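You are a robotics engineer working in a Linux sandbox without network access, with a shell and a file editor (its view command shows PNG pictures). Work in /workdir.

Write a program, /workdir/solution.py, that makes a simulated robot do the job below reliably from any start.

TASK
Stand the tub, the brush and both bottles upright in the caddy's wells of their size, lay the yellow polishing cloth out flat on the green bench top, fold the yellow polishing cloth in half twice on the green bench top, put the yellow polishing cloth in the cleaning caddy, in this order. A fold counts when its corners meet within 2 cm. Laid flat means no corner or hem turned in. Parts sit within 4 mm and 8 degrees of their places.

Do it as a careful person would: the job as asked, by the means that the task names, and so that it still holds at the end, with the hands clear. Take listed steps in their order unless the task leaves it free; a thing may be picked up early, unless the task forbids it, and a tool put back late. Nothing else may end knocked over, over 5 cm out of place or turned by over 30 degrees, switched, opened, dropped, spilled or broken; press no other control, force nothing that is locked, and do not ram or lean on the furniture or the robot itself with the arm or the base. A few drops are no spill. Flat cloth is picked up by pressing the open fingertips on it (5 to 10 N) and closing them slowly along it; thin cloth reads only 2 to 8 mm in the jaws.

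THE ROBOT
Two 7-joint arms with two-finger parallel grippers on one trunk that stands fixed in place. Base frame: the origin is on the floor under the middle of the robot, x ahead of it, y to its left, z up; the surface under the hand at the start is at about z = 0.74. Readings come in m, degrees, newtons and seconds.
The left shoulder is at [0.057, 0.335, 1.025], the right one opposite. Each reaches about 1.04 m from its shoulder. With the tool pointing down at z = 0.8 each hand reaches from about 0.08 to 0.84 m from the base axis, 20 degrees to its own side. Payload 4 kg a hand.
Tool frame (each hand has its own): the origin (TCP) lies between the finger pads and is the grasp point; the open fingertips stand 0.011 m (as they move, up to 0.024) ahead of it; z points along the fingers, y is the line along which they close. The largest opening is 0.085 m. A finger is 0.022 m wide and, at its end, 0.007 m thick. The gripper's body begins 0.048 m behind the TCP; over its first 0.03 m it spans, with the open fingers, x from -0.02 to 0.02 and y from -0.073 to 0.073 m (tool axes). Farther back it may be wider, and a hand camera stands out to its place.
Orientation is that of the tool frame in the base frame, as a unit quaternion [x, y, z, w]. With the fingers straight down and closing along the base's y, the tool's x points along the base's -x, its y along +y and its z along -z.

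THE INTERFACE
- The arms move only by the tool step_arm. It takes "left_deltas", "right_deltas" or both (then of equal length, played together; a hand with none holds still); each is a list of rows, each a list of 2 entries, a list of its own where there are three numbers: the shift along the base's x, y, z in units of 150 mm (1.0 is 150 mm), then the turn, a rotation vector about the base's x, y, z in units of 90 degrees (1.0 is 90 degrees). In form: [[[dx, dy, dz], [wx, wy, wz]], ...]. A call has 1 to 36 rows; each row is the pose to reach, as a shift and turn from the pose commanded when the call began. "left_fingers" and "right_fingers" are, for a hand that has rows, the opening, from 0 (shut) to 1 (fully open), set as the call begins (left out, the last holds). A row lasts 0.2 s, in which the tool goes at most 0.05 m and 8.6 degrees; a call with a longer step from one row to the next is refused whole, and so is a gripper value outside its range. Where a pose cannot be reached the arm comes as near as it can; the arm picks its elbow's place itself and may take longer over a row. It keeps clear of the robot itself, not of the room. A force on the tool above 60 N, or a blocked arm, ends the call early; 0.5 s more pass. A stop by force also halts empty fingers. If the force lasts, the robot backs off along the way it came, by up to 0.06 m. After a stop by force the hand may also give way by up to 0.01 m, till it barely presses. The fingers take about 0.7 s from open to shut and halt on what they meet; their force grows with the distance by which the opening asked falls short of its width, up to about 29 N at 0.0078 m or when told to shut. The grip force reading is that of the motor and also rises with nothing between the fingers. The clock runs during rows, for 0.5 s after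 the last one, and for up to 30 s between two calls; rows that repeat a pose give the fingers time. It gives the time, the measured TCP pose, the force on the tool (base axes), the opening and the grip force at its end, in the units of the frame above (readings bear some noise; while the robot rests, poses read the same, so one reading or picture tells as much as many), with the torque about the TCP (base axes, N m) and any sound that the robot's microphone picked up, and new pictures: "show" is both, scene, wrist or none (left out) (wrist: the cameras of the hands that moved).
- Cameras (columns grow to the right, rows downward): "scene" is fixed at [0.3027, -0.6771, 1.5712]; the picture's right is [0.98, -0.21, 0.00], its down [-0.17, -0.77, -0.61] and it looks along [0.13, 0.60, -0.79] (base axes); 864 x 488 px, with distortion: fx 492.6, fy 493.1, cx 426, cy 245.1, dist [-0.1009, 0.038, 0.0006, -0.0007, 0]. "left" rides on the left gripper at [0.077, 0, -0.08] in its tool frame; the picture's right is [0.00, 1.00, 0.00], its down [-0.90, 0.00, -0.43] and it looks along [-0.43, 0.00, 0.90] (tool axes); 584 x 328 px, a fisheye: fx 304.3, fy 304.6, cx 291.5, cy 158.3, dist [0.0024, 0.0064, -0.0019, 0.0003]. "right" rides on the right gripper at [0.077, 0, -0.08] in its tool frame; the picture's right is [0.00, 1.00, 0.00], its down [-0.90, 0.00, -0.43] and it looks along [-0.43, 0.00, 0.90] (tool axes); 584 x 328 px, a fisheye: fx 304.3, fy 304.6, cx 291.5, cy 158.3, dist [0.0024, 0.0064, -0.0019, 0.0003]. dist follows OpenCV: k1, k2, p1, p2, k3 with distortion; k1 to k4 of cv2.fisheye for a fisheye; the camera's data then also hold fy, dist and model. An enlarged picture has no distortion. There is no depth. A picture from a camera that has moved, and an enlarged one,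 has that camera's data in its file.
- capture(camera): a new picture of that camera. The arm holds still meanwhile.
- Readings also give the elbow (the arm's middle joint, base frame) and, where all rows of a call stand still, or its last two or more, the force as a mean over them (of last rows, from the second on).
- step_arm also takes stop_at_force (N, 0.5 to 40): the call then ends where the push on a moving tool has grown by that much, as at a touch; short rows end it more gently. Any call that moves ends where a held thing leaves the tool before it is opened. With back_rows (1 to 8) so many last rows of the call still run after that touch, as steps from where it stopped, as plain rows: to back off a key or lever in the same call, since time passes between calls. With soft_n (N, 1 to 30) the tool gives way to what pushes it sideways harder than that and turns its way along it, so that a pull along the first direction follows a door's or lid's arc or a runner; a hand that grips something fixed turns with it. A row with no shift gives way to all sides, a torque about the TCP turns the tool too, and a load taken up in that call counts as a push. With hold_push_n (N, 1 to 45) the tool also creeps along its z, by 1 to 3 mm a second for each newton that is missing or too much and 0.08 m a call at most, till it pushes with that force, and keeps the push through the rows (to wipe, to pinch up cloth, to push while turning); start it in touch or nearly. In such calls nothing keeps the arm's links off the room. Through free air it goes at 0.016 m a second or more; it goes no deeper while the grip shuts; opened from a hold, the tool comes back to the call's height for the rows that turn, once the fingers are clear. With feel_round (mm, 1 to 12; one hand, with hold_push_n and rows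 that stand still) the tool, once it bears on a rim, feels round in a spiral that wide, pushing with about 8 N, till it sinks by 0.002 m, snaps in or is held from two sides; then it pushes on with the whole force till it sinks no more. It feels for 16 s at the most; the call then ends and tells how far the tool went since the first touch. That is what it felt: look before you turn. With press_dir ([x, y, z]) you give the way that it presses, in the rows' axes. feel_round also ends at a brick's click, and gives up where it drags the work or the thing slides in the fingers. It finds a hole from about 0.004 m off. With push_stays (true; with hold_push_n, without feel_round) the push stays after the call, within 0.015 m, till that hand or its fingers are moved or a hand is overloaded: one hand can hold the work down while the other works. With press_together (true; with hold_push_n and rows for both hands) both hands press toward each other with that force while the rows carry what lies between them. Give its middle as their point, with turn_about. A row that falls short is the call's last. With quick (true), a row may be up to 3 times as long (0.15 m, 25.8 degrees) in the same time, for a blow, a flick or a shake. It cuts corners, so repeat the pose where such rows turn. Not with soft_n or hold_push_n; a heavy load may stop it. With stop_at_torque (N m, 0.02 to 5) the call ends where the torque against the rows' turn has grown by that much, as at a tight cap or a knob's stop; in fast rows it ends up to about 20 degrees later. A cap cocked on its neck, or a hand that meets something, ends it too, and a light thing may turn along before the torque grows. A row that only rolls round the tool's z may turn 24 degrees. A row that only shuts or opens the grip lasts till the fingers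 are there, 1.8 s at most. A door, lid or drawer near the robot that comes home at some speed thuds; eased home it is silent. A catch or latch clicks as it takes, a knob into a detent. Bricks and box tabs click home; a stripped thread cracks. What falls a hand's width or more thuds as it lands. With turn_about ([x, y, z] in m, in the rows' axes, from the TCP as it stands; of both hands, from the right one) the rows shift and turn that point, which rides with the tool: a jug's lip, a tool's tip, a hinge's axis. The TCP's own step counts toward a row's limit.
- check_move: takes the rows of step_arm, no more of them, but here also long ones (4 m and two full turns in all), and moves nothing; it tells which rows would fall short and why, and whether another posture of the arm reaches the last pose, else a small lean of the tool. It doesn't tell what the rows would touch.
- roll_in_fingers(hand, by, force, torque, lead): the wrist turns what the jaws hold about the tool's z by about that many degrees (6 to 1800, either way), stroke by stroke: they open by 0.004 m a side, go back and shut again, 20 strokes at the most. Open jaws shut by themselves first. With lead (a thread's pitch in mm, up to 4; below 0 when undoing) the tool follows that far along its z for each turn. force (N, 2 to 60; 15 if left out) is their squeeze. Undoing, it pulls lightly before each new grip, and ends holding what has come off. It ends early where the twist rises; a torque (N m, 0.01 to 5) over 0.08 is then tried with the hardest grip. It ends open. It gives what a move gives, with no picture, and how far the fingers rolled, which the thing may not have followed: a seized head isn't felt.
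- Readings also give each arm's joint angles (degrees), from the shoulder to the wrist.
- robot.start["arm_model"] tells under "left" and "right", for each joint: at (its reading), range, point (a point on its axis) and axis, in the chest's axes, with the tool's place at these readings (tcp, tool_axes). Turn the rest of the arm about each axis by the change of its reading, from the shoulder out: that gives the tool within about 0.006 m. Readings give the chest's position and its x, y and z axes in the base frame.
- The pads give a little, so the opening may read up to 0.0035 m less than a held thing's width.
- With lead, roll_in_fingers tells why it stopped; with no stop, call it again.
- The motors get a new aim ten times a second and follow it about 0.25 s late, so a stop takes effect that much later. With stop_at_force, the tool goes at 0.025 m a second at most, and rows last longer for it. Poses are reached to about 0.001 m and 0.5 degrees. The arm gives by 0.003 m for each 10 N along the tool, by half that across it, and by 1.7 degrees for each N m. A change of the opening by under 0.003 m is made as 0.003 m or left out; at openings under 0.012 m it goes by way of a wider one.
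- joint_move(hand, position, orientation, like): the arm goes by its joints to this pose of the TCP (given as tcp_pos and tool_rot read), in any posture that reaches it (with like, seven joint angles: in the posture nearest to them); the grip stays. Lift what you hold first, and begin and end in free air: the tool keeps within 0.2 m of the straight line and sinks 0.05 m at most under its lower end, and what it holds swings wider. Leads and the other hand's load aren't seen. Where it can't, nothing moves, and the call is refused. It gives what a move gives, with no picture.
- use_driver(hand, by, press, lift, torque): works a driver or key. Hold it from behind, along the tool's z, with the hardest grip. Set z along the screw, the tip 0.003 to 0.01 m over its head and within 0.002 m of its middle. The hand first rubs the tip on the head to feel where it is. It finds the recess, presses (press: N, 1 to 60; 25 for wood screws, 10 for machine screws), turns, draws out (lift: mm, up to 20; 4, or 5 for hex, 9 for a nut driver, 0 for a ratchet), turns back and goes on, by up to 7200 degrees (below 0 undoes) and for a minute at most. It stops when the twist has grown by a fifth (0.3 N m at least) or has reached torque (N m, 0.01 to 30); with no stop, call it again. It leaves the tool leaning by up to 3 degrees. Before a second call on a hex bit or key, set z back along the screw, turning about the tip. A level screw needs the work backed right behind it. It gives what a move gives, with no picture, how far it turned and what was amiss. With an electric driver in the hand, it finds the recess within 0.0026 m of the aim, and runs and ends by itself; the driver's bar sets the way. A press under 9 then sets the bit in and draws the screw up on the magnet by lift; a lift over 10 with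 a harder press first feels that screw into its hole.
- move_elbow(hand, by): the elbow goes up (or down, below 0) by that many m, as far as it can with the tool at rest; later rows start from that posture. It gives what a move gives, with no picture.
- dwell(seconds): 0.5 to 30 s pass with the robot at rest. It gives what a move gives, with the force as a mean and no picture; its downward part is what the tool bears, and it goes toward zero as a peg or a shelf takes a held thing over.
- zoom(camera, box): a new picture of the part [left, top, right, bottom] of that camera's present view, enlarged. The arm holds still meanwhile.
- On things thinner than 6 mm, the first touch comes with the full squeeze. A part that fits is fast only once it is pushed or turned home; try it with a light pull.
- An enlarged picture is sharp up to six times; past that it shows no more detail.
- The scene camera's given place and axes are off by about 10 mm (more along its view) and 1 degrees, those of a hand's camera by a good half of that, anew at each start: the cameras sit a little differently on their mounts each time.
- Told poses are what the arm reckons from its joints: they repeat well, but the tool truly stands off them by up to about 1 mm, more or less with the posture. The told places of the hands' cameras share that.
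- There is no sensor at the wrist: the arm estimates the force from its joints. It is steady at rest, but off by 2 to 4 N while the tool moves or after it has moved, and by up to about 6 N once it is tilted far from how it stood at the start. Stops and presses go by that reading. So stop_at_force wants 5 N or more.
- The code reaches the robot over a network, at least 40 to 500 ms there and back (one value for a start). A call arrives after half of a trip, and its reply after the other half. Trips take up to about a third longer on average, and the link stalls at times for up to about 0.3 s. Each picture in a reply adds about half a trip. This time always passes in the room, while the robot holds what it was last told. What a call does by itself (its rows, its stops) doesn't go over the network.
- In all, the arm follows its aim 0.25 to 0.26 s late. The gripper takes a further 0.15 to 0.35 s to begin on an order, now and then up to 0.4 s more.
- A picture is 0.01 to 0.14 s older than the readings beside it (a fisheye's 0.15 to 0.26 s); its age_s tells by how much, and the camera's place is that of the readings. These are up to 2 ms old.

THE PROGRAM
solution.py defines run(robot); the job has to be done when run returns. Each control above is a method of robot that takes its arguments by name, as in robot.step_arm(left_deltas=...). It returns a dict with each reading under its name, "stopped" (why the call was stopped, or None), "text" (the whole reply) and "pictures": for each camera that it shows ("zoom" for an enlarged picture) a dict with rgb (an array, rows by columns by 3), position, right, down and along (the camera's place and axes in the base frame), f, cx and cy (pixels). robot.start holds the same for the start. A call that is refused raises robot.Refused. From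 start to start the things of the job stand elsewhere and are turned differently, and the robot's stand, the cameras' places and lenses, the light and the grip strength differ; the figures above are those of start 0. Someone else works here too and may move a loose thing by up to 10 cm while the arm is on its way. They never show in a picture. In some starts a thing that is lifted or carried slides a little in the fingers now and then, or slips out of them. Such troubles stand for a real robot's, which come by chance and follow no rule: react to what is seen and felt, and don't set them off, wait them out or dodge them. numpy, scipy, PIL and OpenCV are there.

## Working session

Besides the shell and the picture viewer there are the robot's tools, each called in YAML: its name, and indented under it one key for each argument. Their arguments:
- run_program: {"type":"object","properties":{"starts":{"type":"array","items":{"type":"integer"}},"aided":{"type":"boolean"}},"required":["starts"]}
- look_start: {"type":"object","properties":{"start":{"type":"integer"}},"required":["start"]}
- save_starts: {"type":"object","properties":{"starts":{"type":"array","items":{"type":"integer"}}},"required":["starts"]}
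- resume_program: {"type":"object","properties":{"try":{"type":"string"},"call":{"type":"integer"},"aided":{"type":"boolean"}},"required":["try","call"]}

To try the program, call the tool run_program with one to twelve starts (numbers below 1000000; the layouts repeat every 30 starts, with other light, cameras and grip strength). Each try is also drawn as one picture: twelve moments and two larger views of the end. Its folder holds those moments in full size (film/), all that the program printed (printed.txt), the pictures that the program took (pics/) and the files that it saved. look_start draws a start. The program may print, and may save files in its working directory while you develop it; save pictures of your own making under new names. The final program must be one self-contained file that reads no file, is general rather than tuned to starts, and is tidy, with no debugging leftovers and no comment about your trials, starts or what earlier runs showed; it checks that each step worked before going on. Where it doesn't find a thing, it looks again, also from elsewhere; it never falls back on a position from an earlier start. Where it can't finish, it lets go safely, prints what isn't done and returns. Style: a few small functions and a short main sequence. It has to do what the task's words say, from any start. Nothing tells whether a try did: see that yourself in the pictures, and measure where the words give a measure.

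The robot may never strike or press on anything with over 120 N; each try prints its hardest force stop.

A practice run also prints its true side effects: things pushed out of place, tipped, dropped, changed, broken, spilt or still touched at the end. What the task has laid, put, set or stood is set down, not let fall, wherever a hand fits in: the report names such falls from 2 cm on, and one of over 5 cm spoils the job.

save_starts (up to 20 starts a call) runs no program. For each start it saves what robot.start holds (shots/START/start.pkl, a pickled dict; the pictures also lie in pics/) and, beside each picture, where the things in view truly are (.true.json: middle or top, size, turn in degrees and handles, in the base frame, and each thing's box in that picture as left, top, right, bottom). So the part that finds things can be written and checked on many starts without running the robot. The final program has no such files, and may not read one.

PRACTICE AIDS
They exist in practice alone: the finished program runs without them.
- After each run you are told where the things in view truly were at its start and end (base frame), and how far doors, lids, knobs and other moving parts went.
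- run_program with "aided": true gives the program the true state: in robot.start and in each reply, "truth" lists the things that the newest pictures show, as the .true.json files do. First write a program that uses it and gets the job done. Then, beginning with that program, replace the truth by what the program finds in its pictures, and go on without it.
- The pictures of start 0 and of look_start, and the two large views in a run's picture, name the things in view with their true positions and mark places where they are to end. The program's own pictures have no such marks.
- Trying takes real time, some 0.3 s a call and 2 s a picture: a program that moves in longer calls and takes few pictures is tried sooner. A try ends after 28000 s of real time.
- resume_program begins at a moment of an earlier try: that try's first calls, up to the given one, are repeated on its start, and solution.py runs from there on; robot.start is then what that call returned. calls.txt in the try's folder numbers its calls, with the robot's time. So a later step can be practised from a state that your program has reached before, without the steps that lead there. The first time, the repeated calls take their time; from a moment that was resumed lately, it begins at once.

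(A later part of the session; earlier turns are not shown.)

View /workdir/pics/v.png

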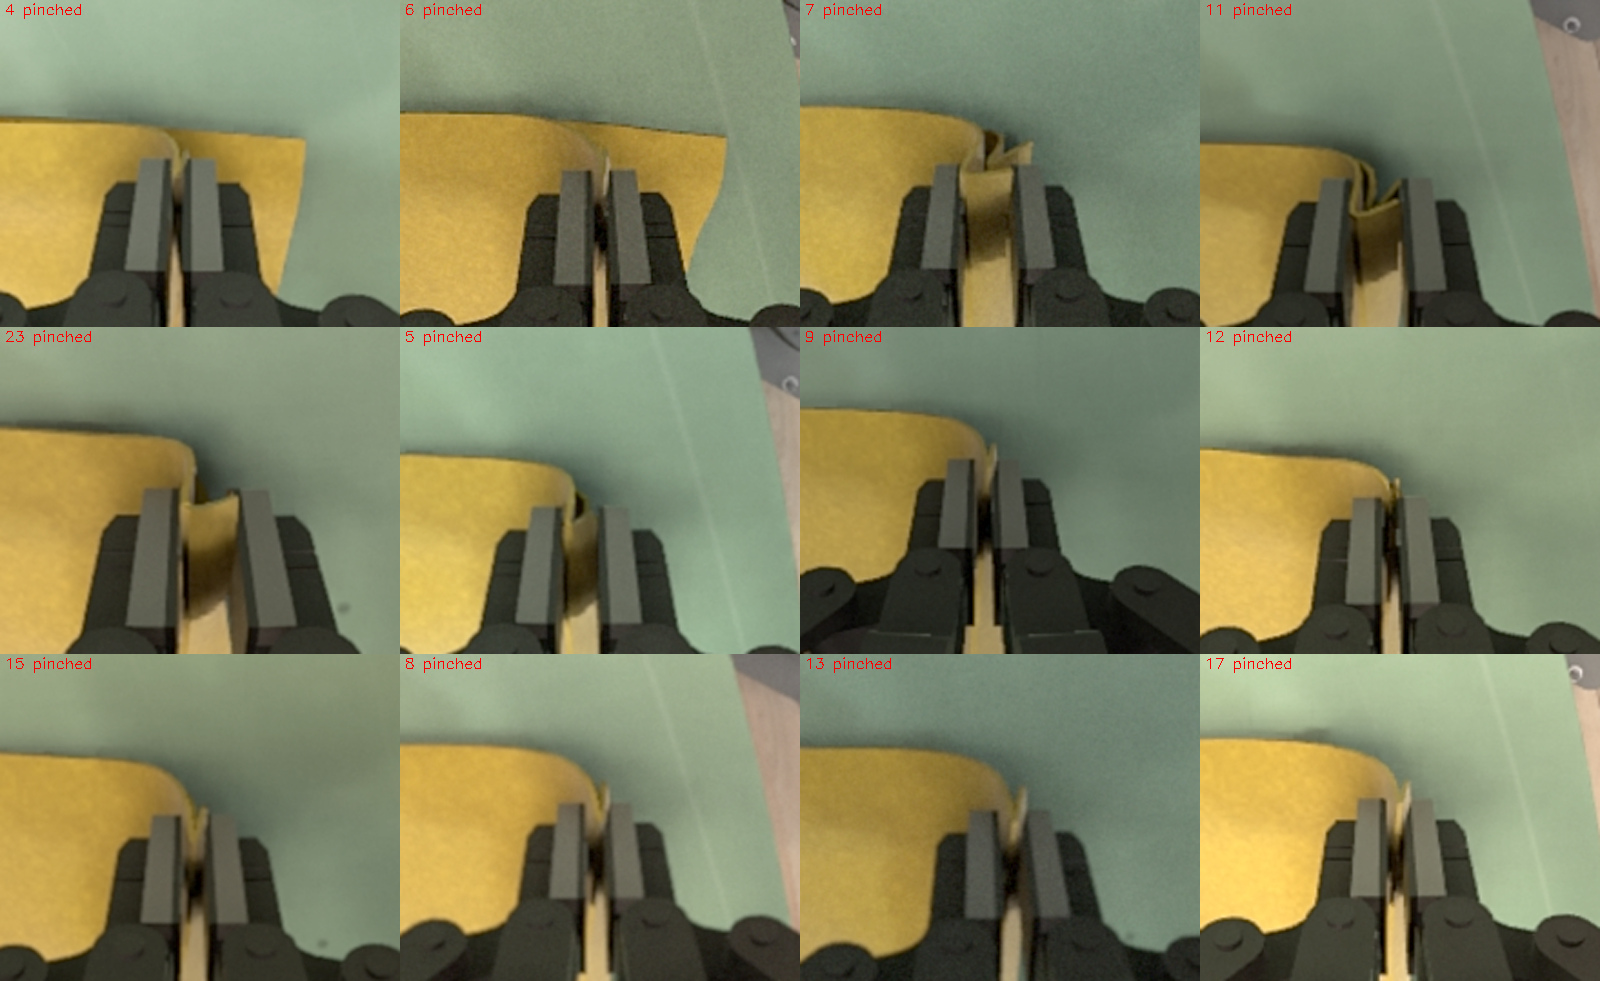

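```bash
cd /workdir; ls; ls dev src; wc -l src/*.py; cat dev/common.py; cat dev/e25.py
```

```text
__pycache__
dev
layouts.txt
pics
runs
shots
solution.py
src
start0
dev:
base.py
base2.py
base3.py
build.sh
colstat.py
common.py
corners.py
crop.py
dbg.py
e1.py
e10.py
e11.py
e12.py
e13.py
e14.py
e15.py
e16.py
e17.py
e18.py
e19.py
e2.py
e20.py
e21.py
e22.py
e23.py
e24.py
e25.py
e3.py
e4.py
e5.py
e6.py
e7.py
e8.py
e9.py
grips.py
known.py
labels.py
lib.py
lib13.py
mock.py
mounts014.pkl
phs.py
res.sh
sheet.py
src_027
src_028
src_029
t2.py
t3.py
t_aim.py
t_aim2.py
t_cal.py
t_cloth.py
t_cn.py
t_exp.py
t_f2.py
t_f3.py
t_fl.py
t_g.py
t_item.py
t_mock.py
t_off.py
t_pairs.py
t_ph.py
t_q7.py
t_rad.py
t_sp.py
top.py

src:
a_head.py
b_pic.py
c_rig.py
d_items.py
e_outline.py
f_cloth.py
z_main.py
   73 src/a_head.py
  215 src/b_pic.py
  136 src/c_rig.py
  142 src/d_items.py
   76 src/e_outline.py
  297 src/f_cloth.py
   19 src/z_main.py
  958 total
def see(rig, tag, closest=.58, z=.003):
    outline = survey(rig, closest, BENCH + z); quad = fit_quad(outline)
    print("RESULT", tag, rig.robot.n, np.int32(quad.sides * 1000), np.int32(quad.flaws * 1000), rig.robot.cloth()); return outline
def m(rig, tag, u=None):
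    rig.robot.capture(camera="scene") if u is not False else None
    th = [t for t in rig.robot.truth or [] if 'own_corners' in t]
    if not th: rig.look("right")
    if not [t for t in rig.robot.truth or [] if 'own_corners' in t]: return
    print("PHASE", tag, rig.robot.n, corners_now(rig).tolist(), [rig.gap(h) for h in HANDS], [rig.reply[h + "_gripper_force"] for h in HANDS], [np.round(rig.pose[h][:3], 4).tolist() for h in HANDS])
def begin(robot):
    rig, st = quick_start(robot)
    if (st, 'left') not in MOUNTS:
        for hand in HANDS[::-1]: calibrate(rig, hand)
        print("MOUNT", {(st, h): np.round(rig.mount[h], 5).tolist() for h in HANDS})
    return rig, st
def right_grips(b, v):
    ib = azimuth(b.inward)
    for flip in (0, 180):
        xy, h, final = b.place + v[0] * unit(ib - 45) + v[1] * unit(ib + 45), ib - 135, 0
        q = grip("right", xy, h + flip, 360)
        yield 1e-5 * flip + 5e-5 * abs(q[4]), q, final + flip
def left_grips(a):
    ia = azimuth(a.inward)
    for k, side in enumerate((-45, 45)):
        for flip in (0, 180):
            q = grip("left", a.place + 0.009 * unit(ia + side) + 0.013 * unit(ia - side), ia + side + flip, 360)
            yield 4e-4 * k + 1e-6 * flip + 5e-5 * abs(q[4]), q, -90 + 90 * k + flip
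def pass1(rig, outline, v):
    rig.spreads += 1; options = []
    for pair in combinations(find_corners(outline), 2):
        a, b = sorted(pair, key=lambda corner: -corner.place @ unit(65))
        along, length = direction(a.place - b.place), norm(a.place - b.place)
        cost = a.flaw + b.flaw + 0.002 * (along[1] < 0.4) + 0.02 * length + 0.1 * (length < 0.11)
        for l, r in product(left_grips(a), right_grips(b, v)):
            if feasible(rig, {"left": l[1], "right": r[1]}): options.append((cost + l[0] + r[0], l, r))
    _, l, r = min(options, key=lambda o: o[0])
    C = corners_now(rig)
    print("RESULT   grips", rig.spot, np.round(l[1], 3).tolist(), l[2], np.round(r[1], 3).tolist(), r[2], [int(np.argmin(norm(C[:, :2] - q[:2]))) for q in (l[1], r[1])])
    pinch(rig, {"left": l[1], "right": r[1]}, 0.04, 7)
    carry(rig, [(*middle(rig), 0.9), (*rig.spot, 1.1)])
    arm = rig.pose["left"][:2] - middle(rig); half = norm(arm)
    ends = {hand: rig.spot + [0, side * max(half, .09)] for hand, side in zip(HANDS, (1, -1))}
    final = {hand: nearest(o[2], easy_heading(hand, ends[hand]), 360) for hand, o in zip(HANDS, (l, r))}
    if abs(final["left"] - rig.pose["left"][3]) > 180: final["left"] = nearest(final["left"], rig.pose["left"][3], 360)
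    if abs(final["right"] - rig.pose["right"][3]) > 180: final["right"] = nearest(final["right"], rig.pose["right"][3], 360)
    spare = np.r_[direction(arm) * max(0.1 - norm(arm), 0), 0, 0, 0, 0]
    rig.move({"left": rig.pose["left"] + spare, "right": rig.pose["right"] - spare}, step=0.01)
    half = norm(rig.pose["left"][:2] - middle(rig))
    rig.move({hand: pose(rig.spot + [0, side * half], 1.1, final[hand]) for hand, side in zip(HANDS, (1, -1))})
    rig.move({hand: pose(rig.spot + [0, side * max(half, .12)], 1.1, final[hand]) for hand, side in zip(HANDS, (1, -1))}, step=.005, stop_at_force=6)
    print("RESULT   span %.3f" % norm(rig.pose["left"][:2] - rig.pose["right"][:2]), final, [rig.gap(hand) for hand in HANDS])
    lay_out(rig, rig.spot - [0, .02], 1, 0.25)
def transfer(rig, outline, leans, tag, caddy):
    if caddy: locate_caddy(rig)
    right, left = fit_quad(outline).facing(SECOND_SPINE)[1::-1]
    along = direction(left - right); inward = -.035 * across(along)
    m(rig, tag + " before", None if caddy else False)
    pinch(rig, {"left": grip("left", left - 0.0195 * along + inward, azimuth(along)), "right": grip("right", right + 0.0195 * along + inward, azimuth(along) - 180)}, OPEN, 10, 0.009, 1e-6)
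    m(rig, tag + " pinched")
    if caddy: toward = -unit(rig.caddy.turn); end = rig.caddy.place(-0.035, 0.042); z = .97
    else: toward = unit(135); end = rig.spot - .02 * toward; z = .9
    carry(rig, [(*middle(rig), z), (*(end - 0.145 * toward), z, *(-leans[0] * toward))], azimuth(toward) - 90, step=0.03)
    m(rig, tag + " hang")
    drag(rig, end, toward, .088, 0.145, leans, 0.01 + .004 * caddy, pitch=8 * caddy, step=0.015)
    m(rig, tag + " laid")
    rig.shift(HANDS, gap=0.04, wait=2)
    m(rig, tag + " open")
    rig.shift(HANDS, [*(0.04 * toward), .004], step=0.01)
def to_strip(robot):
    rig, st = begin(robot); outline = see(rig, "heap")
    for n in range(4):
        try: pass1(rig, outline, (.026, .012)) if n == 0 else spread(rig, outline)
        except Trouble as t: print("Trying again", t); let_go(rig)
        outline = see(rig, "spread")
        if n and lies_as(outline, SIDE, SIDE, .012) and fit_quad(outline).sides.min() > .304: break
    else: raise Trouble("not flat")
    fold_once(rig, outline)
    return rig, st, see(rig, "fold1", .36, .006)
def pinch2(rig, grips, gap, push, thickness):
    """grips: contact point of the lowest fingertip edge"""
    rise = 0.013 * (gap / OPEN) ** 2.6; down = {}
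    for hand, q in grips.items():
        t = np.radians(q[4]); side = np.sign(t) * min(abs(t) / .2, 1) * .011
        down[hand] = q + np.r_[(side * np.cos(t) + rise * np.sin(t)) * unit(q[3]), thickness + side * np.sin(t) - rise * np.cos(t), 0, 0, 0]
    rig.move({hand: [q + 0.16 * UP, q + 0.02 * UP, q] for hand, q in down.items()}, gap=gap, step=0.045)
    rig.shift(grips, hold_push_n=push, wait=3)
    rig.shift(grips, hold_push_n=push, gap=0)
    rig.shift(grips, [0, 0, 0.012])
    print("RESULT   pinched", [rig.gap(hand) for hand in grips])
def carry2(rig, way, pitches, line=None, slack=0.002, **options):
    arm = rig.pose["left"][:2] - middle(rig)
    turn = 0 if line is None else nearest(line - azimuth(arm), 0, 360)
    way = [np.r_[point, np.zeros(5 - len(point)), turn * (k > 0)] for k, point in enumerate(way)]
    way[1:2] = np.linspace(way[0], way[1], int(abs(turn) // 12) + 2)[1:]
    rig.move({hand: [leaned(pose(p[:2] + side * (norm(arm) - slack / 2) * unit(azimuth(arm) + p[5]), p[2], rig.pose[hand][3] + p[5], pitch), p[3:5]) for p in way]
              for hand, side, pitch in zip(HANDS, (1, -1), pitches)}, **options)
def edge_grips(left, right, a, centre, inset):
    v = direction(left - right); v = across(a) * np.sign(across(a) @ v); hem = (left + right) / 2; w = v @ (left - right) / 2 - inset; at = hem + (centre + .0015) * a
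    return {"left": grip("left", at + w * v, azimuth(v)), "right": grip("right", at - w * v, azimuth(v) - 180)}
def stroke(rig, e, a, z, press=0):
    v = direction(rig.pose["left"][:2] - rig.pose["right"][:2]); ends = {"left": e + .06 * v, "right": e - .06 * v}; head = {h: rig.pose[h][3] for h in HANDS}
    def at(hand, d, z):
        q = grip(hand, ends[hand] + d * a, head[hand]); return q + (z + .011 * abs(np.sin(np.radians(q[4])))) * UP
    rig.move({hand: [at(hand, -.065, .045)] for hand in HANDS}, gap=0, wait=2)
    rig.move({hand: [at(hand, d, h) for d, h in ((-.06, z + .002), (-.04, z), (.0, z))] for hand in HANDS}, step=.008)
    if press:
        m(rig, "f2 prepress")
        rig.shift(HANDS, hold_push_n=10, press_dir=[0, 0, -1], wait=35)
        m(rig, "f2 press")
    rig.move({hand: [at(hand, d, h) for d, h in ((.004, z), (.012, z + .003), (.012, .05))] for hand in HANDS}, step=.008)
def mr(rig, tag):
    rig.look("right"); m(rig, tag, False)
def lay_near(rig, centre, lean):
    toward = np.array([-1, 0]); end = centre + toward * (SIDE / 2 - 0.012); low = .0055 + .02 * np.sin(np.radians(lean))
    drag(rig, end, toward, .28, abs(end[0] - np.clip(end[0] + 0.4, 0.22, 0.74)), (30, -lean), 0.022)
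    def slide(by, z): rig.move({hand: reachable(hand, leaned(pose(rig.pose[hand][:2] + by, z, rig.pose[hand][3]), lean * toward), True) for hand in HANDS}, step=0.01)
    slide(-0.004 * toward, BENCH + low)
    mr(rig, "np held")
    rig.shift(HANDS, gap=0.04, wait=1)
    mr(rig, "np open")
    slide(0.045 * toward, BENCH + low)
    mr(rig, "np swept")
def near_pass(rig, outline, lean):
    options = [o for o in corner_pairs(outline) if feasible(rig, o[1]) and o[2] is not None and o[2][0] > .7]
    if not options: raise Trouble("no near hem")
    _, grips, inward = min(options, key=lambda option: option[0])
    print("RESULT   grips", rig.spot, np.round(grips["left"], 3).tolist(), np.round(grips["right"], 3).tolist(), inward)
    pinch(rig, grips, 0.04, 7)
    carry(rig, [(*middle(rig), 0.9), (*rig.spot, 1.1)], 90)
    lay_near(rig, rig.spot, lean)
def to_strip(robot, rig, lean):
    outline = see(rig, "heap")
    for n in range(3):
        if cv2.contourArea(np.float32(outline)) < .75 * SIDE ** 2: pass1(rig, outline, (.026, .012)); outline = see(rig, "spread")
    near_pass(rig, outline, lean); outline = see(rig, "spread")
    fold_once(rig, outline)
    return see(rig, "fold1", .36, .006)
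def tilt(grips, lean): return {h: leaned(q, lean) for h, q in grips.items()}
def flip(rig, outline, bias, roll):
    far, S, Cn, Cf = fit_quad(outline).facing(FIRST_SPINE); a = direction(far - S); v = across(a)
    m(rig, "f2 before", False)
    pinch(rig, tilt(edge_grips(S, Cn, a, .016, .017), roll * a), .04, 8, .005, 1e-6)
    mr(rig, "f2 pinched")
    p0 = middle(rig); travel = .24; R = travel / 2
    carry(rig, [(*(p0 + travel * t * a), BENCH + z * R) for t, z in ((.1, .45), (.3, .75), (.6, .75), (.85, .45))], slack=0, step=.02, wait=1)
    corner = min(find_corners(trace_cloth(rig.look("right"), BENCH + .003)[0]), key=lambda c: norm(c.place - Cf + .015 * a)).place
    print("RESULT   aim", np.round(1000 * np.array([a, v]) @ (corner - Cf), 1))
    end = corner + (bias - .0445) * a + .0135 * v + middle(rig) - rig.pose["right"][:2]
    carry(rig, [(*end, BENCH + .02)] * 2, slack=0, step=.02)
    rig.shift(HANDS, gap=.06, wait=2); rig.shift(HANDS, [0, 0, .045], step=.015, wait=2)
    stroke(rig, end + .044 * a, a, .0085)
def stow3(rig, outline, centre, roll, forward):
    C = fit_quad(outline).facing(FIRST_SPINE); locate_caddy(rig); mid = rig.caddy.place(0, .044)
    a = direction(C[0] - C[1])
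    pinch(rig, tilt(edge_grips(C[1], C[2], a, centre, .018), roll * a), OPEN, 10, .009, 1e-6)
    toward = -unit(rig.caddy.turn)
    mr(rig, "f2 tpinched")
    hang = .088; end = mid + .016 * toward; travel = .11; side = 8 * across(toward)
    carry(rig, [(*middle(rig), .93), (*(end - travel * toward), .93, *(forward * toward))], azimuth(toward) - 90, slack=0, step=0.03)
    mr(rig, "f2 thang")
    profile = ((0, hang + 0.04, 0), (0.1, hang + 0.012, 0), (0.3, hang - 0.012, 0), (0.5, 0.8 * hang, 0), (0.8, hang / 4 + .007, .5), (0.94, .022, 1), (1, .014, 1))
    carry(rig, [(*(end - toward * travel * (1 - part)), BENCH + z, *(side * s + forward * (1 - s) * toward)) for part, z, s in profile], slack=0, step=.015)
    mr(rig, "f2 tlaid")
    rig.shift(HANDS, gap=0.04, wait=2); mr(rig, "f2 topen")
    rig.shift(HANDS, [0, 0, .016], step=0.01)
    rig.shift(HANDS, [*(0.05 * toward), 0], step=0.01)
    outline = see(rig, "stow", .36, .012); m(rig, "f2 tdone", False)
    in_compartment(rig, outline)
def run(robot):
    rig, st = begin(robot); k = [4, 5, 6, 7, 8, 9, 11, 12, 13, 15, 17, 23].index(st)
    lean = (0, 25, 15)[k % 3]; f = (.005, 1.5 * (k % 2)); t = ((.035, 0, 0), (.035, 1.7, 0), (.038, 0, 0), (.035, 0, 0))[k % 4]
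    print("RESULT variant", lean, f, t)
    outline = to_strip(robot, rig, lean)
    flip(rig, outline, *f)
    outline = see(rig, "fold2", .36, .008); m(rig, "f2 done", False)
    stow3(rig, outline, *t)
```

```bash
cd /workdir; cat src/a_head.py src/b_pic.py src/c_rig.py
```

```text
"""Stow four items in the caddy's wells, then spread, fold and stow the polishing cloth."""
from contextlib import suppress
from functools import cached_property
from itertools import combinations, product
from typing import NamedTuple

import cv2
import numpy as np
from scipy.ndimage import gaussian_filter1d, minimum_filter1d
from scipy.optimize import least_squares
from scipy.spatial.transform import Rotation


class Item(NamedTuple):
    name: str
    radius: float
    height: float
    body: float         # height of the coloured part
    well: float         # place of its well along the caddy's row


TUB = Item("tub", 0.0216, 0.072, 0.072, 0.0755)
SPRAY = Item("spray bottle", 0.0162, 0.096, 0.072, 0.0115)
BRUSH = Item("brush", 0.0121, 0.073, 0.042, -0.0425)
DROPPER = Item("dropper bottle", 0.0097, 0.070, 0.046, -0.0885)
ITEMS = (TUB, DROPPER, BRUSH, SPRAY)  # the tallest goes last, so that it is in no one's way

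BENCH = 0.74                    # height of the bench top
FLOOR = BENCH + 0.004           # floor of the tray, the wells and the compartment
RIM = BENCH + 0.028             # top of the caddy
CADDY = np.array([0.216, 0.292])  # along and across the row of wells
PLAY = 0.0011                   # by which a well's radius exceeds its item's
SIDE = 0.31                     # of the square cloth
COLOURS = {"bench": (143, 165, 125), "grey": (105, 98, 90), "wood": (150, 115, 85), "cloth": (215, 165, 55),
           TUB.name: (78, 115, 80), SPRAY.name: (70, 92, 115), BRUSH.name: (142, 66, 54), DROPPER.name: (180, 106, 46)}

HANDS = ("left", "right")
OTHER = {"left": "right", "right": "left"}
SHOULDER = {"left": np.array([0.057, 0.335, 1.025]), "right": np.array([0.057, -0.335, 1.025])}
OPEN = 0.085                    # largest opening of the jaws
TIP = 0.024                     # from the TCP to the shut fingertips


class Trouble(Exception):
    """A step did not work."""


# ---------------------------------------------------------------- plane geometry

def unit(degrees):
    return np.array([np.cos(np.radians(degrees)), np.sin(np.radians(degrees))])


def azimuth(v):
    return np.degrees(np.arctan2(v[1], v[0]))


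def norm(v):
    return np.linalg.norm(v, axis=-1)


def direction(v):
    return v / norm(v)


def across(v):
    return np.array([-v[1], v[0]])


def nearest(angle, to, period=180):
    return (angle - to + period / 2) % period - period / 2 + to


# ---------------------------------------------------------------- pictures

class Picture:
    """A hand camera's picture, colour-balanced on the bench, with its mount's error taken out."""

    def __init__(self, raw, mount=np.zeros(6), gap=OPEN):
        self.raw = raw
        told = np.array([raw["right"], raw["down"], raw["along"]]).T
        self.position = raw["position"] + told @ mount[:3]
        self.axes = told @ Rotation.from_rotvec(mount[3:]).as_matrix()
        self.matrix = np.array([[raw["f"], 0, raw["cx"]], [0, raw["fy"], raw["cy"]], [0, 0, 1]])
        self.dist = np.array(raw["dist"], float)
        self.gap = gap

    @cached_property
    def rgb(self):
        rgb = cv2.GaussianBlur(self.raw["rgb"], (0, 0), 0.7)
        hsv = cv2.cvtColor(rgb, cv2.COLOR_RGB2HSV)
        bench = cv2.inRange(hsv, (33, 30, 90), (68, 90, 255)) > 0
        gain = COLOURS["bench"] / np.median(rgb[bench], axis=0) if bench.sum() > 2000 else 1
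        return (rgb * gain).astype(np.float32)

    @cached_property
    def labels(self):
        tints = np.diff(np.log(self.rgb + 8))[:, :, None] - np.diff(np.log(np.array(list(COLOURS.values())) + 8))
        return norm(tints).argmin(axis=2)

    def mask(self, colour):
        """1 where that is the nearest of the known colours."""
        return (self.labels == list(COLOURS).index(colour)) * self.clear

    @cached_property
    def clear(self):
        """1 where the fingers hide nothing."""
        rows, columns = np.indices(self.rgb.shape[:2])
        beyond_pad = np.abs(columns - self.raw["cx"]) - 1200 * self.gap
        finger = (rows > 198) & (beyond_pad > -14) & (beyond_pad < 38 + 1.2 * np.maximum(rows - 228, 0))
        return np.float32(~finger & ((rows < 272) | (beyond_pad < -14)))

    @cached_property
    def over_bench(self):
        """1 within the bench top's outline."""
        bench = cv2.findNonZero(cv2.erode(self.mask("bench"), np.ones((9, 9))))
        inside = np.zeros_like(self.clear)
        if bench is not None:
            cv2.fillConvexPoly(inside, cv2.convexHull(bench), 1)
        return cv2.dilate(inside, np.ones((31, 31)))

    def pixel(self, points):
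        q = (points - self.position) @ self.axes
        off = norm(q[..., :2]) + 1e-12
        angle = np.arctan2(off, q[..., 2])
        bent = angle * (1 + sum(k * angle ** (2 * n + 2) for n, k in enumerate(self.dist)))
        return q[..., :2] * (bent / off)[..., None] * np.diag(self.matrix)[:2] + self.matrix[:2, 2]

    def ray(self, pixels):
        pixels = np.asarray(pixels, float)
        flat = cv2.fisheye.undistortPoints(pixels.reshape(-1, 1, 2), self.matrix, self.dist)[:, 0]
        return (np.c_[flat, np.ones(len(flat))] @ self.axes.T).reshape(*pixels.shape[:-1], 3)

    def on_level(self, pixels, z):
        ray = self.ray(pixels)
        return self.position[:2] + ray[..., :2] * (z - self.position[2]) / ray[..., 2:]

    def sample(self, image, xy, z):
        """The image's values at a 2-D array of points on the level z."""
        uv = self.pixel(np.dstack([xy, np.full(xy.shape[:2], z)])).astype(np.float32)
        return cv2.remap(image, uv[..., 0], uv[..., 1], cv2.INTER_LINEAR)


def grid(centre, half, step):
    """Points of a square patch: rows run along x, columns along y."""
    ticks = np.arange(-round(half / step), round(half / step) + 1) * step
    return np.dstack(np.meshgrid(ticks, ticks, indexing="ij")) + centre


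def peak(scores):
    return np.unravel_index(np.argmax(scores), scores.shape)


class Caddy(NamedTuple):
    centre: np.ndarray
    turn: float                 # azimuth of the row of wells, which lies to the right

    def place(self, along, left):
        return self.centre + along * unit(self.turn) + left * unit(self.turn + 90)

    def well(self, item):
        return self.place(item.well, -0.11)


def find_caddy(picture, facing=0):
    """The dark rectangle of the caddy's size, turned about that way, or None."""
    points = grid(np.array([0.5, 0.1]), 0.5, 0.004)
    dark = picture.sample(picture.mask("grey") * (picture.rgb[..., 1] < 140), points, RIM)
    bench = picture.sample(picture.mask("bench"), points, RIM)
    best = (0.7, None)
    for turn in np.arange(-90, 90, 2.0):
        local = np.abs(grid(0, 0.21, 0.004) @ np.array([unit(turn), unit(turn + 90)]).T)
        outside = (local - CADDY / 2).max(axis=2)
        body, border = np.float32(outside < 0), np.float32((outside > 0) & (outside < 0.02))
        scores = cv2.filter2D(dark - bench, -1, body / body.sum())
        scores += cv2.filter2D(bench - dark, -1, border / border.sum()) / 2
        if scores.max() > best[0]:
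            best = (scores.max(), Caddy(points[peak(scores)], nearest(turn, facing)))
    return best[1]


def find_well(picture, radius, near, reach):
    """Centre of the dark disc of this radius within reach of a point, and how clear it is."""
    shade = np.log(picture.rgb.mean(axis=2) + 10)
    spokes = np.array([unit(a) for a in range(0, 360, 10)])

    def at(image, centres, radii):
        points = centres[:, None, None] + spokes[:, None] * radii[:, None]
        return picture.sample(image, points.reshape(len(centres), -1, 2), RIM).reshape(points.shape[:3])

    centres = grid(near, reach, 0.001).reshape(-1, 2)
    ring = radius + np.array([-0.0012, 0.0015])
    step = np.diff(at(shade, centres, ring))[..., 0] * (at(picture.clear, centres, ring).min(axis=2) > 0.99)
    scores = np.clip(step, -0.15, 0.15).mean(axis=1) / 0.15
    centre = centres[np.argmax(scores)]

    radii = radius + np.arange(-0.003, 0.003, 0.0002)
    slope = np.diff(at(np.exp(shade), centre[None], radii)[0])
    edge = np.clip(slope - slope.max(axis=1, keepdims=True) / 2, 0, None) + 1e-9
    rim = centre + spokes * (edge @ (radii[1:] - 0.0001) / edge.sum(axis=1))[:, None]
    weight = np.clip(step[np.argmax(scores)] / 0.15, 0, 1)
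    fit = least_squares(lambda p: weight * (norm(rim - p[:2]) - p[2]), [*centre, radius], loss="cauchy", f_scale=0.0004)
    return fit.x[:2], scores.max()


def find_empty_caddy(picture):
    """The caddy, turned so that its four empty wells are where they belong, or None."""
    found = find_caddy(picture)
    for caddy in (found, found._replace(turn=found.turn + 180)) if found else ():
        if all(find_well(picture, item.radius + PLAY, caddy.well(item), 0.018)[1] > 0.6 for item in ITEMS):
            return caddy


def fit_mount(sightings):
    """The camera mount's error that agrees best with (picture, item, pixel) sightings of wells, and the misfit."""
    def misfit(p):
        wells = dict(zip(ITEMS, p[6:].reshape(-1, 2)))
        errors = [Picture(raw, p[:6]).pixel(np.r_[wells[item], RIM]) - pixel for raw, item, pixel in sightings]
        return np.r_[np.ravel(errors) / 0.3, p[:3] / 0.005, p[3:6] / 0.01]

    guess = {item: Picture(raw).on_level(pixel, RIM) for raw, item, pixel in sightings}
    fit = least_squares(misfit, np.r_[np.zeros(6), np.ravel([guess[item] for item in ITEMS])], loss="soft_l1", x_scale=0.01)
    return fit.x[:6], 0.3 * np.abs(fit.fun[:-6]).max()


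def largest_blob(mask):
    count, labels, stats, _ = cv2.connectedComponentsWithStats(mask.astype(np.uint8))
    return labels == (1 + np.argmax(stats[1:, cv2.CC_STAT_AREA]) if count > 1 else -1)


def silhouette(picture, item, foot, axis=(0, 0, 1), sunk=0):
    """Mask of the item's coloured part, were its foot there, its axis that way and so much of it hidden."""
    turn = Rotation.align_vectors([axis], [(0, 0, 1)])[0]
    rims = [(*(item.radius * unit(a)), z) for a in range(0, 360, 20) for z in (sunk, item.body)]
    hull = cv2.convexHull(np.int32(picture.pixel(foot + turn.apply(rims)) * 16))
    return cv2.fillConvexPoly(np.zeros(picture.clear.shape, np.uint8), hull, 1, shift=4) > 0


def item_mask(picture, item):
    mask = picture.mask(item.name) * picture.over_bench
    cloth = largest_blob(picture.mask("cloth"))
    if cloth.sum() > 300:
        mask *= cv2.morphologyEx(np.uint8(cloth), cv2.MORPH_CLOSE, np.ones((15, 15))) == 0
    return largest_blob(cv2.morphologyEx(mask, cv2.MORPH_OPEN, np.ones((3, 3))))


def spot_item(picture, item):
    """Rough place of the item, or None."""
    rows, columns = np.nonzero(item_mask(picture, item))
    if len(rows) > 25:
        xy = picture.on_level([columns.mean(), rows.mean()], FLOOR + item.body / 2)
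        expected = (2 * item.radius * picture.raw["f"] / norm(picture.position - np.r_[xy, FLOOR])) ** 2
        return xy if len(rows) > 0.25 * expected else None


def sight_item(picture, item, near, low=FLOOR + 0.008):
    """The vertical plane through the camera and a standing item's axis, as (normal, offset)."""
    normal = across(direction(near - picture.position[:2]))
    offsets = np.arange(-0.04, 0.04, 0.0001)
    line = (near + offsets[:, None] * normal)[None]
    profile = np.mean([picture.sample(picture.rgb, line, z)[0] for z in low + np.arange(0, 0.025, 0.002)], axis=0)
    chroma = np.log(profile + 20)
    chroma -= 0.7 * chroma.mean(axis=1, keepdims=True)
    edge = norm(np.gradient(cv2.GaussianBlur(chroma, (1, 0), 0, sigmaY=5), axis=0))
    half = round(item.radius / 0.0001)
    pairs = np.sqrt(edge[:-2 * half] * edge[2 * half:]) * (np.abs(offsets[half:-half]) < 0.008)
    middle = np.argmax(pairs) + half
    flanks = [at - 10 + np.argmax(edge[at - 10:at + 11]) for at in (middle - half, middle + half)]
    return normal, normal @ near + offsets[flanks].mean()


def overlap(picture, item, foot, axis=(0, 0, 1)):
    seen, model = item_mask(picture, item), silhouette(picture, item, foot, axis)
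    return (seen & model).sum() / max((seen | model).sum(), 1)


def stands_in_well(picture, item, caddy):
    expected = silhouette(picture, item, np.r_[caddy.well(item), FLOOR], sunk=RIM - FLOOR)
    print("RESULT   in well", item.name, "%.2f" % (picture.mask(item.name)[expected].sum() / expected.sum()))  # DEV
    return picture.mask(item.name)[expected].sum() > 0.25 * expected.sum()


def measure_slide(picture, item, foot):
    """How far below that place the foot of the held item is, from the end that shows beyond the fingertips."""
    votes = 2 * picture.mask(item.name)[:195] - 1
    return max(np.arange(-0.004, 0.045, 0.001), key=lambda slide: votes[silhouette(picture, item, foot - [0, 0, slide])[:195]].sum())


# ---------------------------------------------------------------- arms
# A pose is [x, y, z, heading, pitch, roll] of the shut fingertips, in m and degrees. The heading is
# the azimuth of the camera's side; pitch leans the fingers toward it, roll to the left of it.

UP = np.array([0, 0, 1.0, 0, 0, 0])
DOWN = Rotation.from_euler("x", np.pi)
ELBOW_OUT = [-15, 35, -40, 90, 25, 70, 0]
PARK = {"left": np.array([0.45, 0.5, 1.02, 0, 0, 0]), "right": np.array([0.45, -0.5, 1.02, 0, 0, 0])}


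def pose(xy, z, heading=0.0, pitch=0.0, roll=0.0):
    return np.array([*xy, z, heading, pitch, roll], float)


def rotation(q):
    return Rotation.from_euler("ZXY", [q[3], q[5], -q[4]], degrees=True) * DOWN


def tcp(q):
    return q[:3] - rotation(q).apply([0, 0, TIP])


def leaned(q, lean):
    """The pose with its fingers leaned further by a horizontal vector, in degrees."""
    return q + [0, 0, 0, 0, np.dot(lean, unit(q[3])), np.dot(lean, unit(q[3] + 90))]


def in_reach(hand, q):
    wrist = q[:3] - rotation(q).apply([0, 0, 0.3335])
    return 0.27 <= norm(wrist - SHOULDER[hand]) <= 0.708


def easy_heading(hand, xy):
    """The heading at which the wrist's last joint is in the middle of its range."""
    return azimuth(xy - SHOULDER[hand][:2]) + (-25 if hand == "left" else 25)


LEANS = sorted(np.arange(-45, 45.1, 0.5), key=abs)


def reachable(hand, q, level=False):
    """The pose, leaned as little as the arm needs; with level, both fingertips stay equally high."""
    along = unit(q[3]) if level else direction(q[:2] - SHOULDER[hand][:2])
    return next((t for t in (leaned(q, a * along) for a in LEANS) if in_reach(hand, t)), q)


def viewpoint(hand, xy, distance, heading=0.0, pitch=17.5):
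    """A pose from which the hand's camera sees a place on the bench, clear of the fingers."""
    for lean in LEANS:
        q = leaned(pose((0, 0), 0, heading, pitch), lean * direction(xy - SHOULDER[hand][:2]))
        q[:3] = np.r_[xy, BENCH] - rotation(q).apply(distance * np.array([-0.3, 0, 0.954]) + [0.077, 0, -0.08 - TIP])
        if in_reach(hand, q):
            break
    return q


class Rig:
    """The robot, moved through poses, and what it knows of the bench."""

    def __init__(self, robot):
        self.robot = robot
        self.pose = {hand: np.zeros(6) for hand in HANDS}
        self.mount = {hand: np.zeros(6) for hand in HANDS}
        self.picture = self.caddy = None
        self.spot = np.array([0.49, -0.2])  # middle of the free place for the cloth
        self.spreads = 0
        self.note(robot.start)

    def note(self, reply):
        self.reply = reply
        for hand in HANDS:
            turn = Rotation.from_quat(reply[hand + "_tool_rot"])
            heading, roll, pitch = (turn * DOWN).as_euler("ZXY", degrees=True)
            tip = reply[hand + "_tcp_pos"] + turn.apply([0, 0, TIP])
            self.pose[hand] = np.array([*tip, nearest(heading, self.pose[hand][3], 360), -pitch, roll])

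    def gap(self, hand):
        return self.reply[hand + "_finger_gap"]

    def pace(self, ways, step):
        """Evenly paced poses along each hand's way, as many for each hand."""
        ways = {hand: np.vstack([self.pose[hand], way]) for hand, way in ways.items()}
        legs = np.diff(list(ways.values()), axis=1)
        counts = np.ceil(np.maximum(norm(legs[..., :3]) / step, norm(legs[..., 3:]) / 5.5).max(axis=0) + 1e-6)
        return {hand: [q for a, b, n in zip(way, way[1:], counts) for q in np.linspace(a, b, int(n) + 1)[1:]] for hand, way in ways.items()}

    def move(self, ways, gap=None, step=0.04, wait=0, **options):
        """Take hands through their poses together. Tells whether a move with stop_at_force met something."""
        ways = {hand: [q if np.array_equal(q, self.pose[hand]) else reachable(hand, q) for q in way] for hand, way in self.pace(ways, step).items()}
        rows = {hand: way + way[-1:] * wait for hand, way in self.pace(ways, 0.046).items()}
        for first in range(0, len(next(iter(rows.values()))), 36):
            for hand, way in rows.items():
                start, part = self.pose[hand], way[first:first + 36]
                turns = [(rotation(q) * rotation(start).inv()).as_rotvec() / (np.pi / 2) for q in part]
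                options[hand + "_deltas"] = [[list((tcp(q) - tcp(start)) / 0.15), list(w)] for q, w in zip(part, turns)]
                if gap is not None:
                    options[hand + "_fingers"] = min(gap / OPEN, 1.0)
                self.pose[hand] = part[-1]
            self.note(self.robot.step_arm(**options))
            if self.reply["stopped"] and "stop_at_force" in options:
                return True
            if self.reply["stopped"] or "out of reach" in self.reply["text"]:
                raise Trouble(self.reply["stopped"] or "a pose was out of reach")
        return False

    def shift(self, hands, by=(0, 0, 0), **options):
        return self.move({hand: self.pose[hand] + [*by, 0, 0, 0] for hand in hands}, **options)

    def rise(self, hands=HANDS, z=0.93):
        low = [hand for hand in hands if self.pose[hand][2] < z - 0.005]
        if low:
            self.move({hand: self.pose[hand] + (z - self.pose[hand][2]) * UP for hand in low})

    def swing(self, hand, q):
        """Go to a pose in free air by the joints, which unwinds the arm's posture."""
        self.rise([hand])
        try:
            reply = self.robot.joint_move(hand=hand, position=list(tcp(q)), orientation=list(rotation(q).as_quat()), like=ELBOW_OUT)
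        except self.robot.Refused:
            return self.move({hand: q})
        self.pose[hand] = q
        self.note(reply)

    def park(self, hand):
        if norm(self.pose[hand][:3] - PARK[hand][:3]) > 0.02:
            self.swing(hand, PARK[hand])

    def look(self, hand, q=None, wait=1, **options):
        """The picture of the hand's camera, from that pose if one is given."""
        if q is not None:
            with suppress(Trouble):
                self.move({hand: q}, wait=wait, **options)
        self.picture = Picture(self.robot.capture(camera=hand)["pictures"][hand], self.mount[hand], self.gap(hand))
        return self.picture
```

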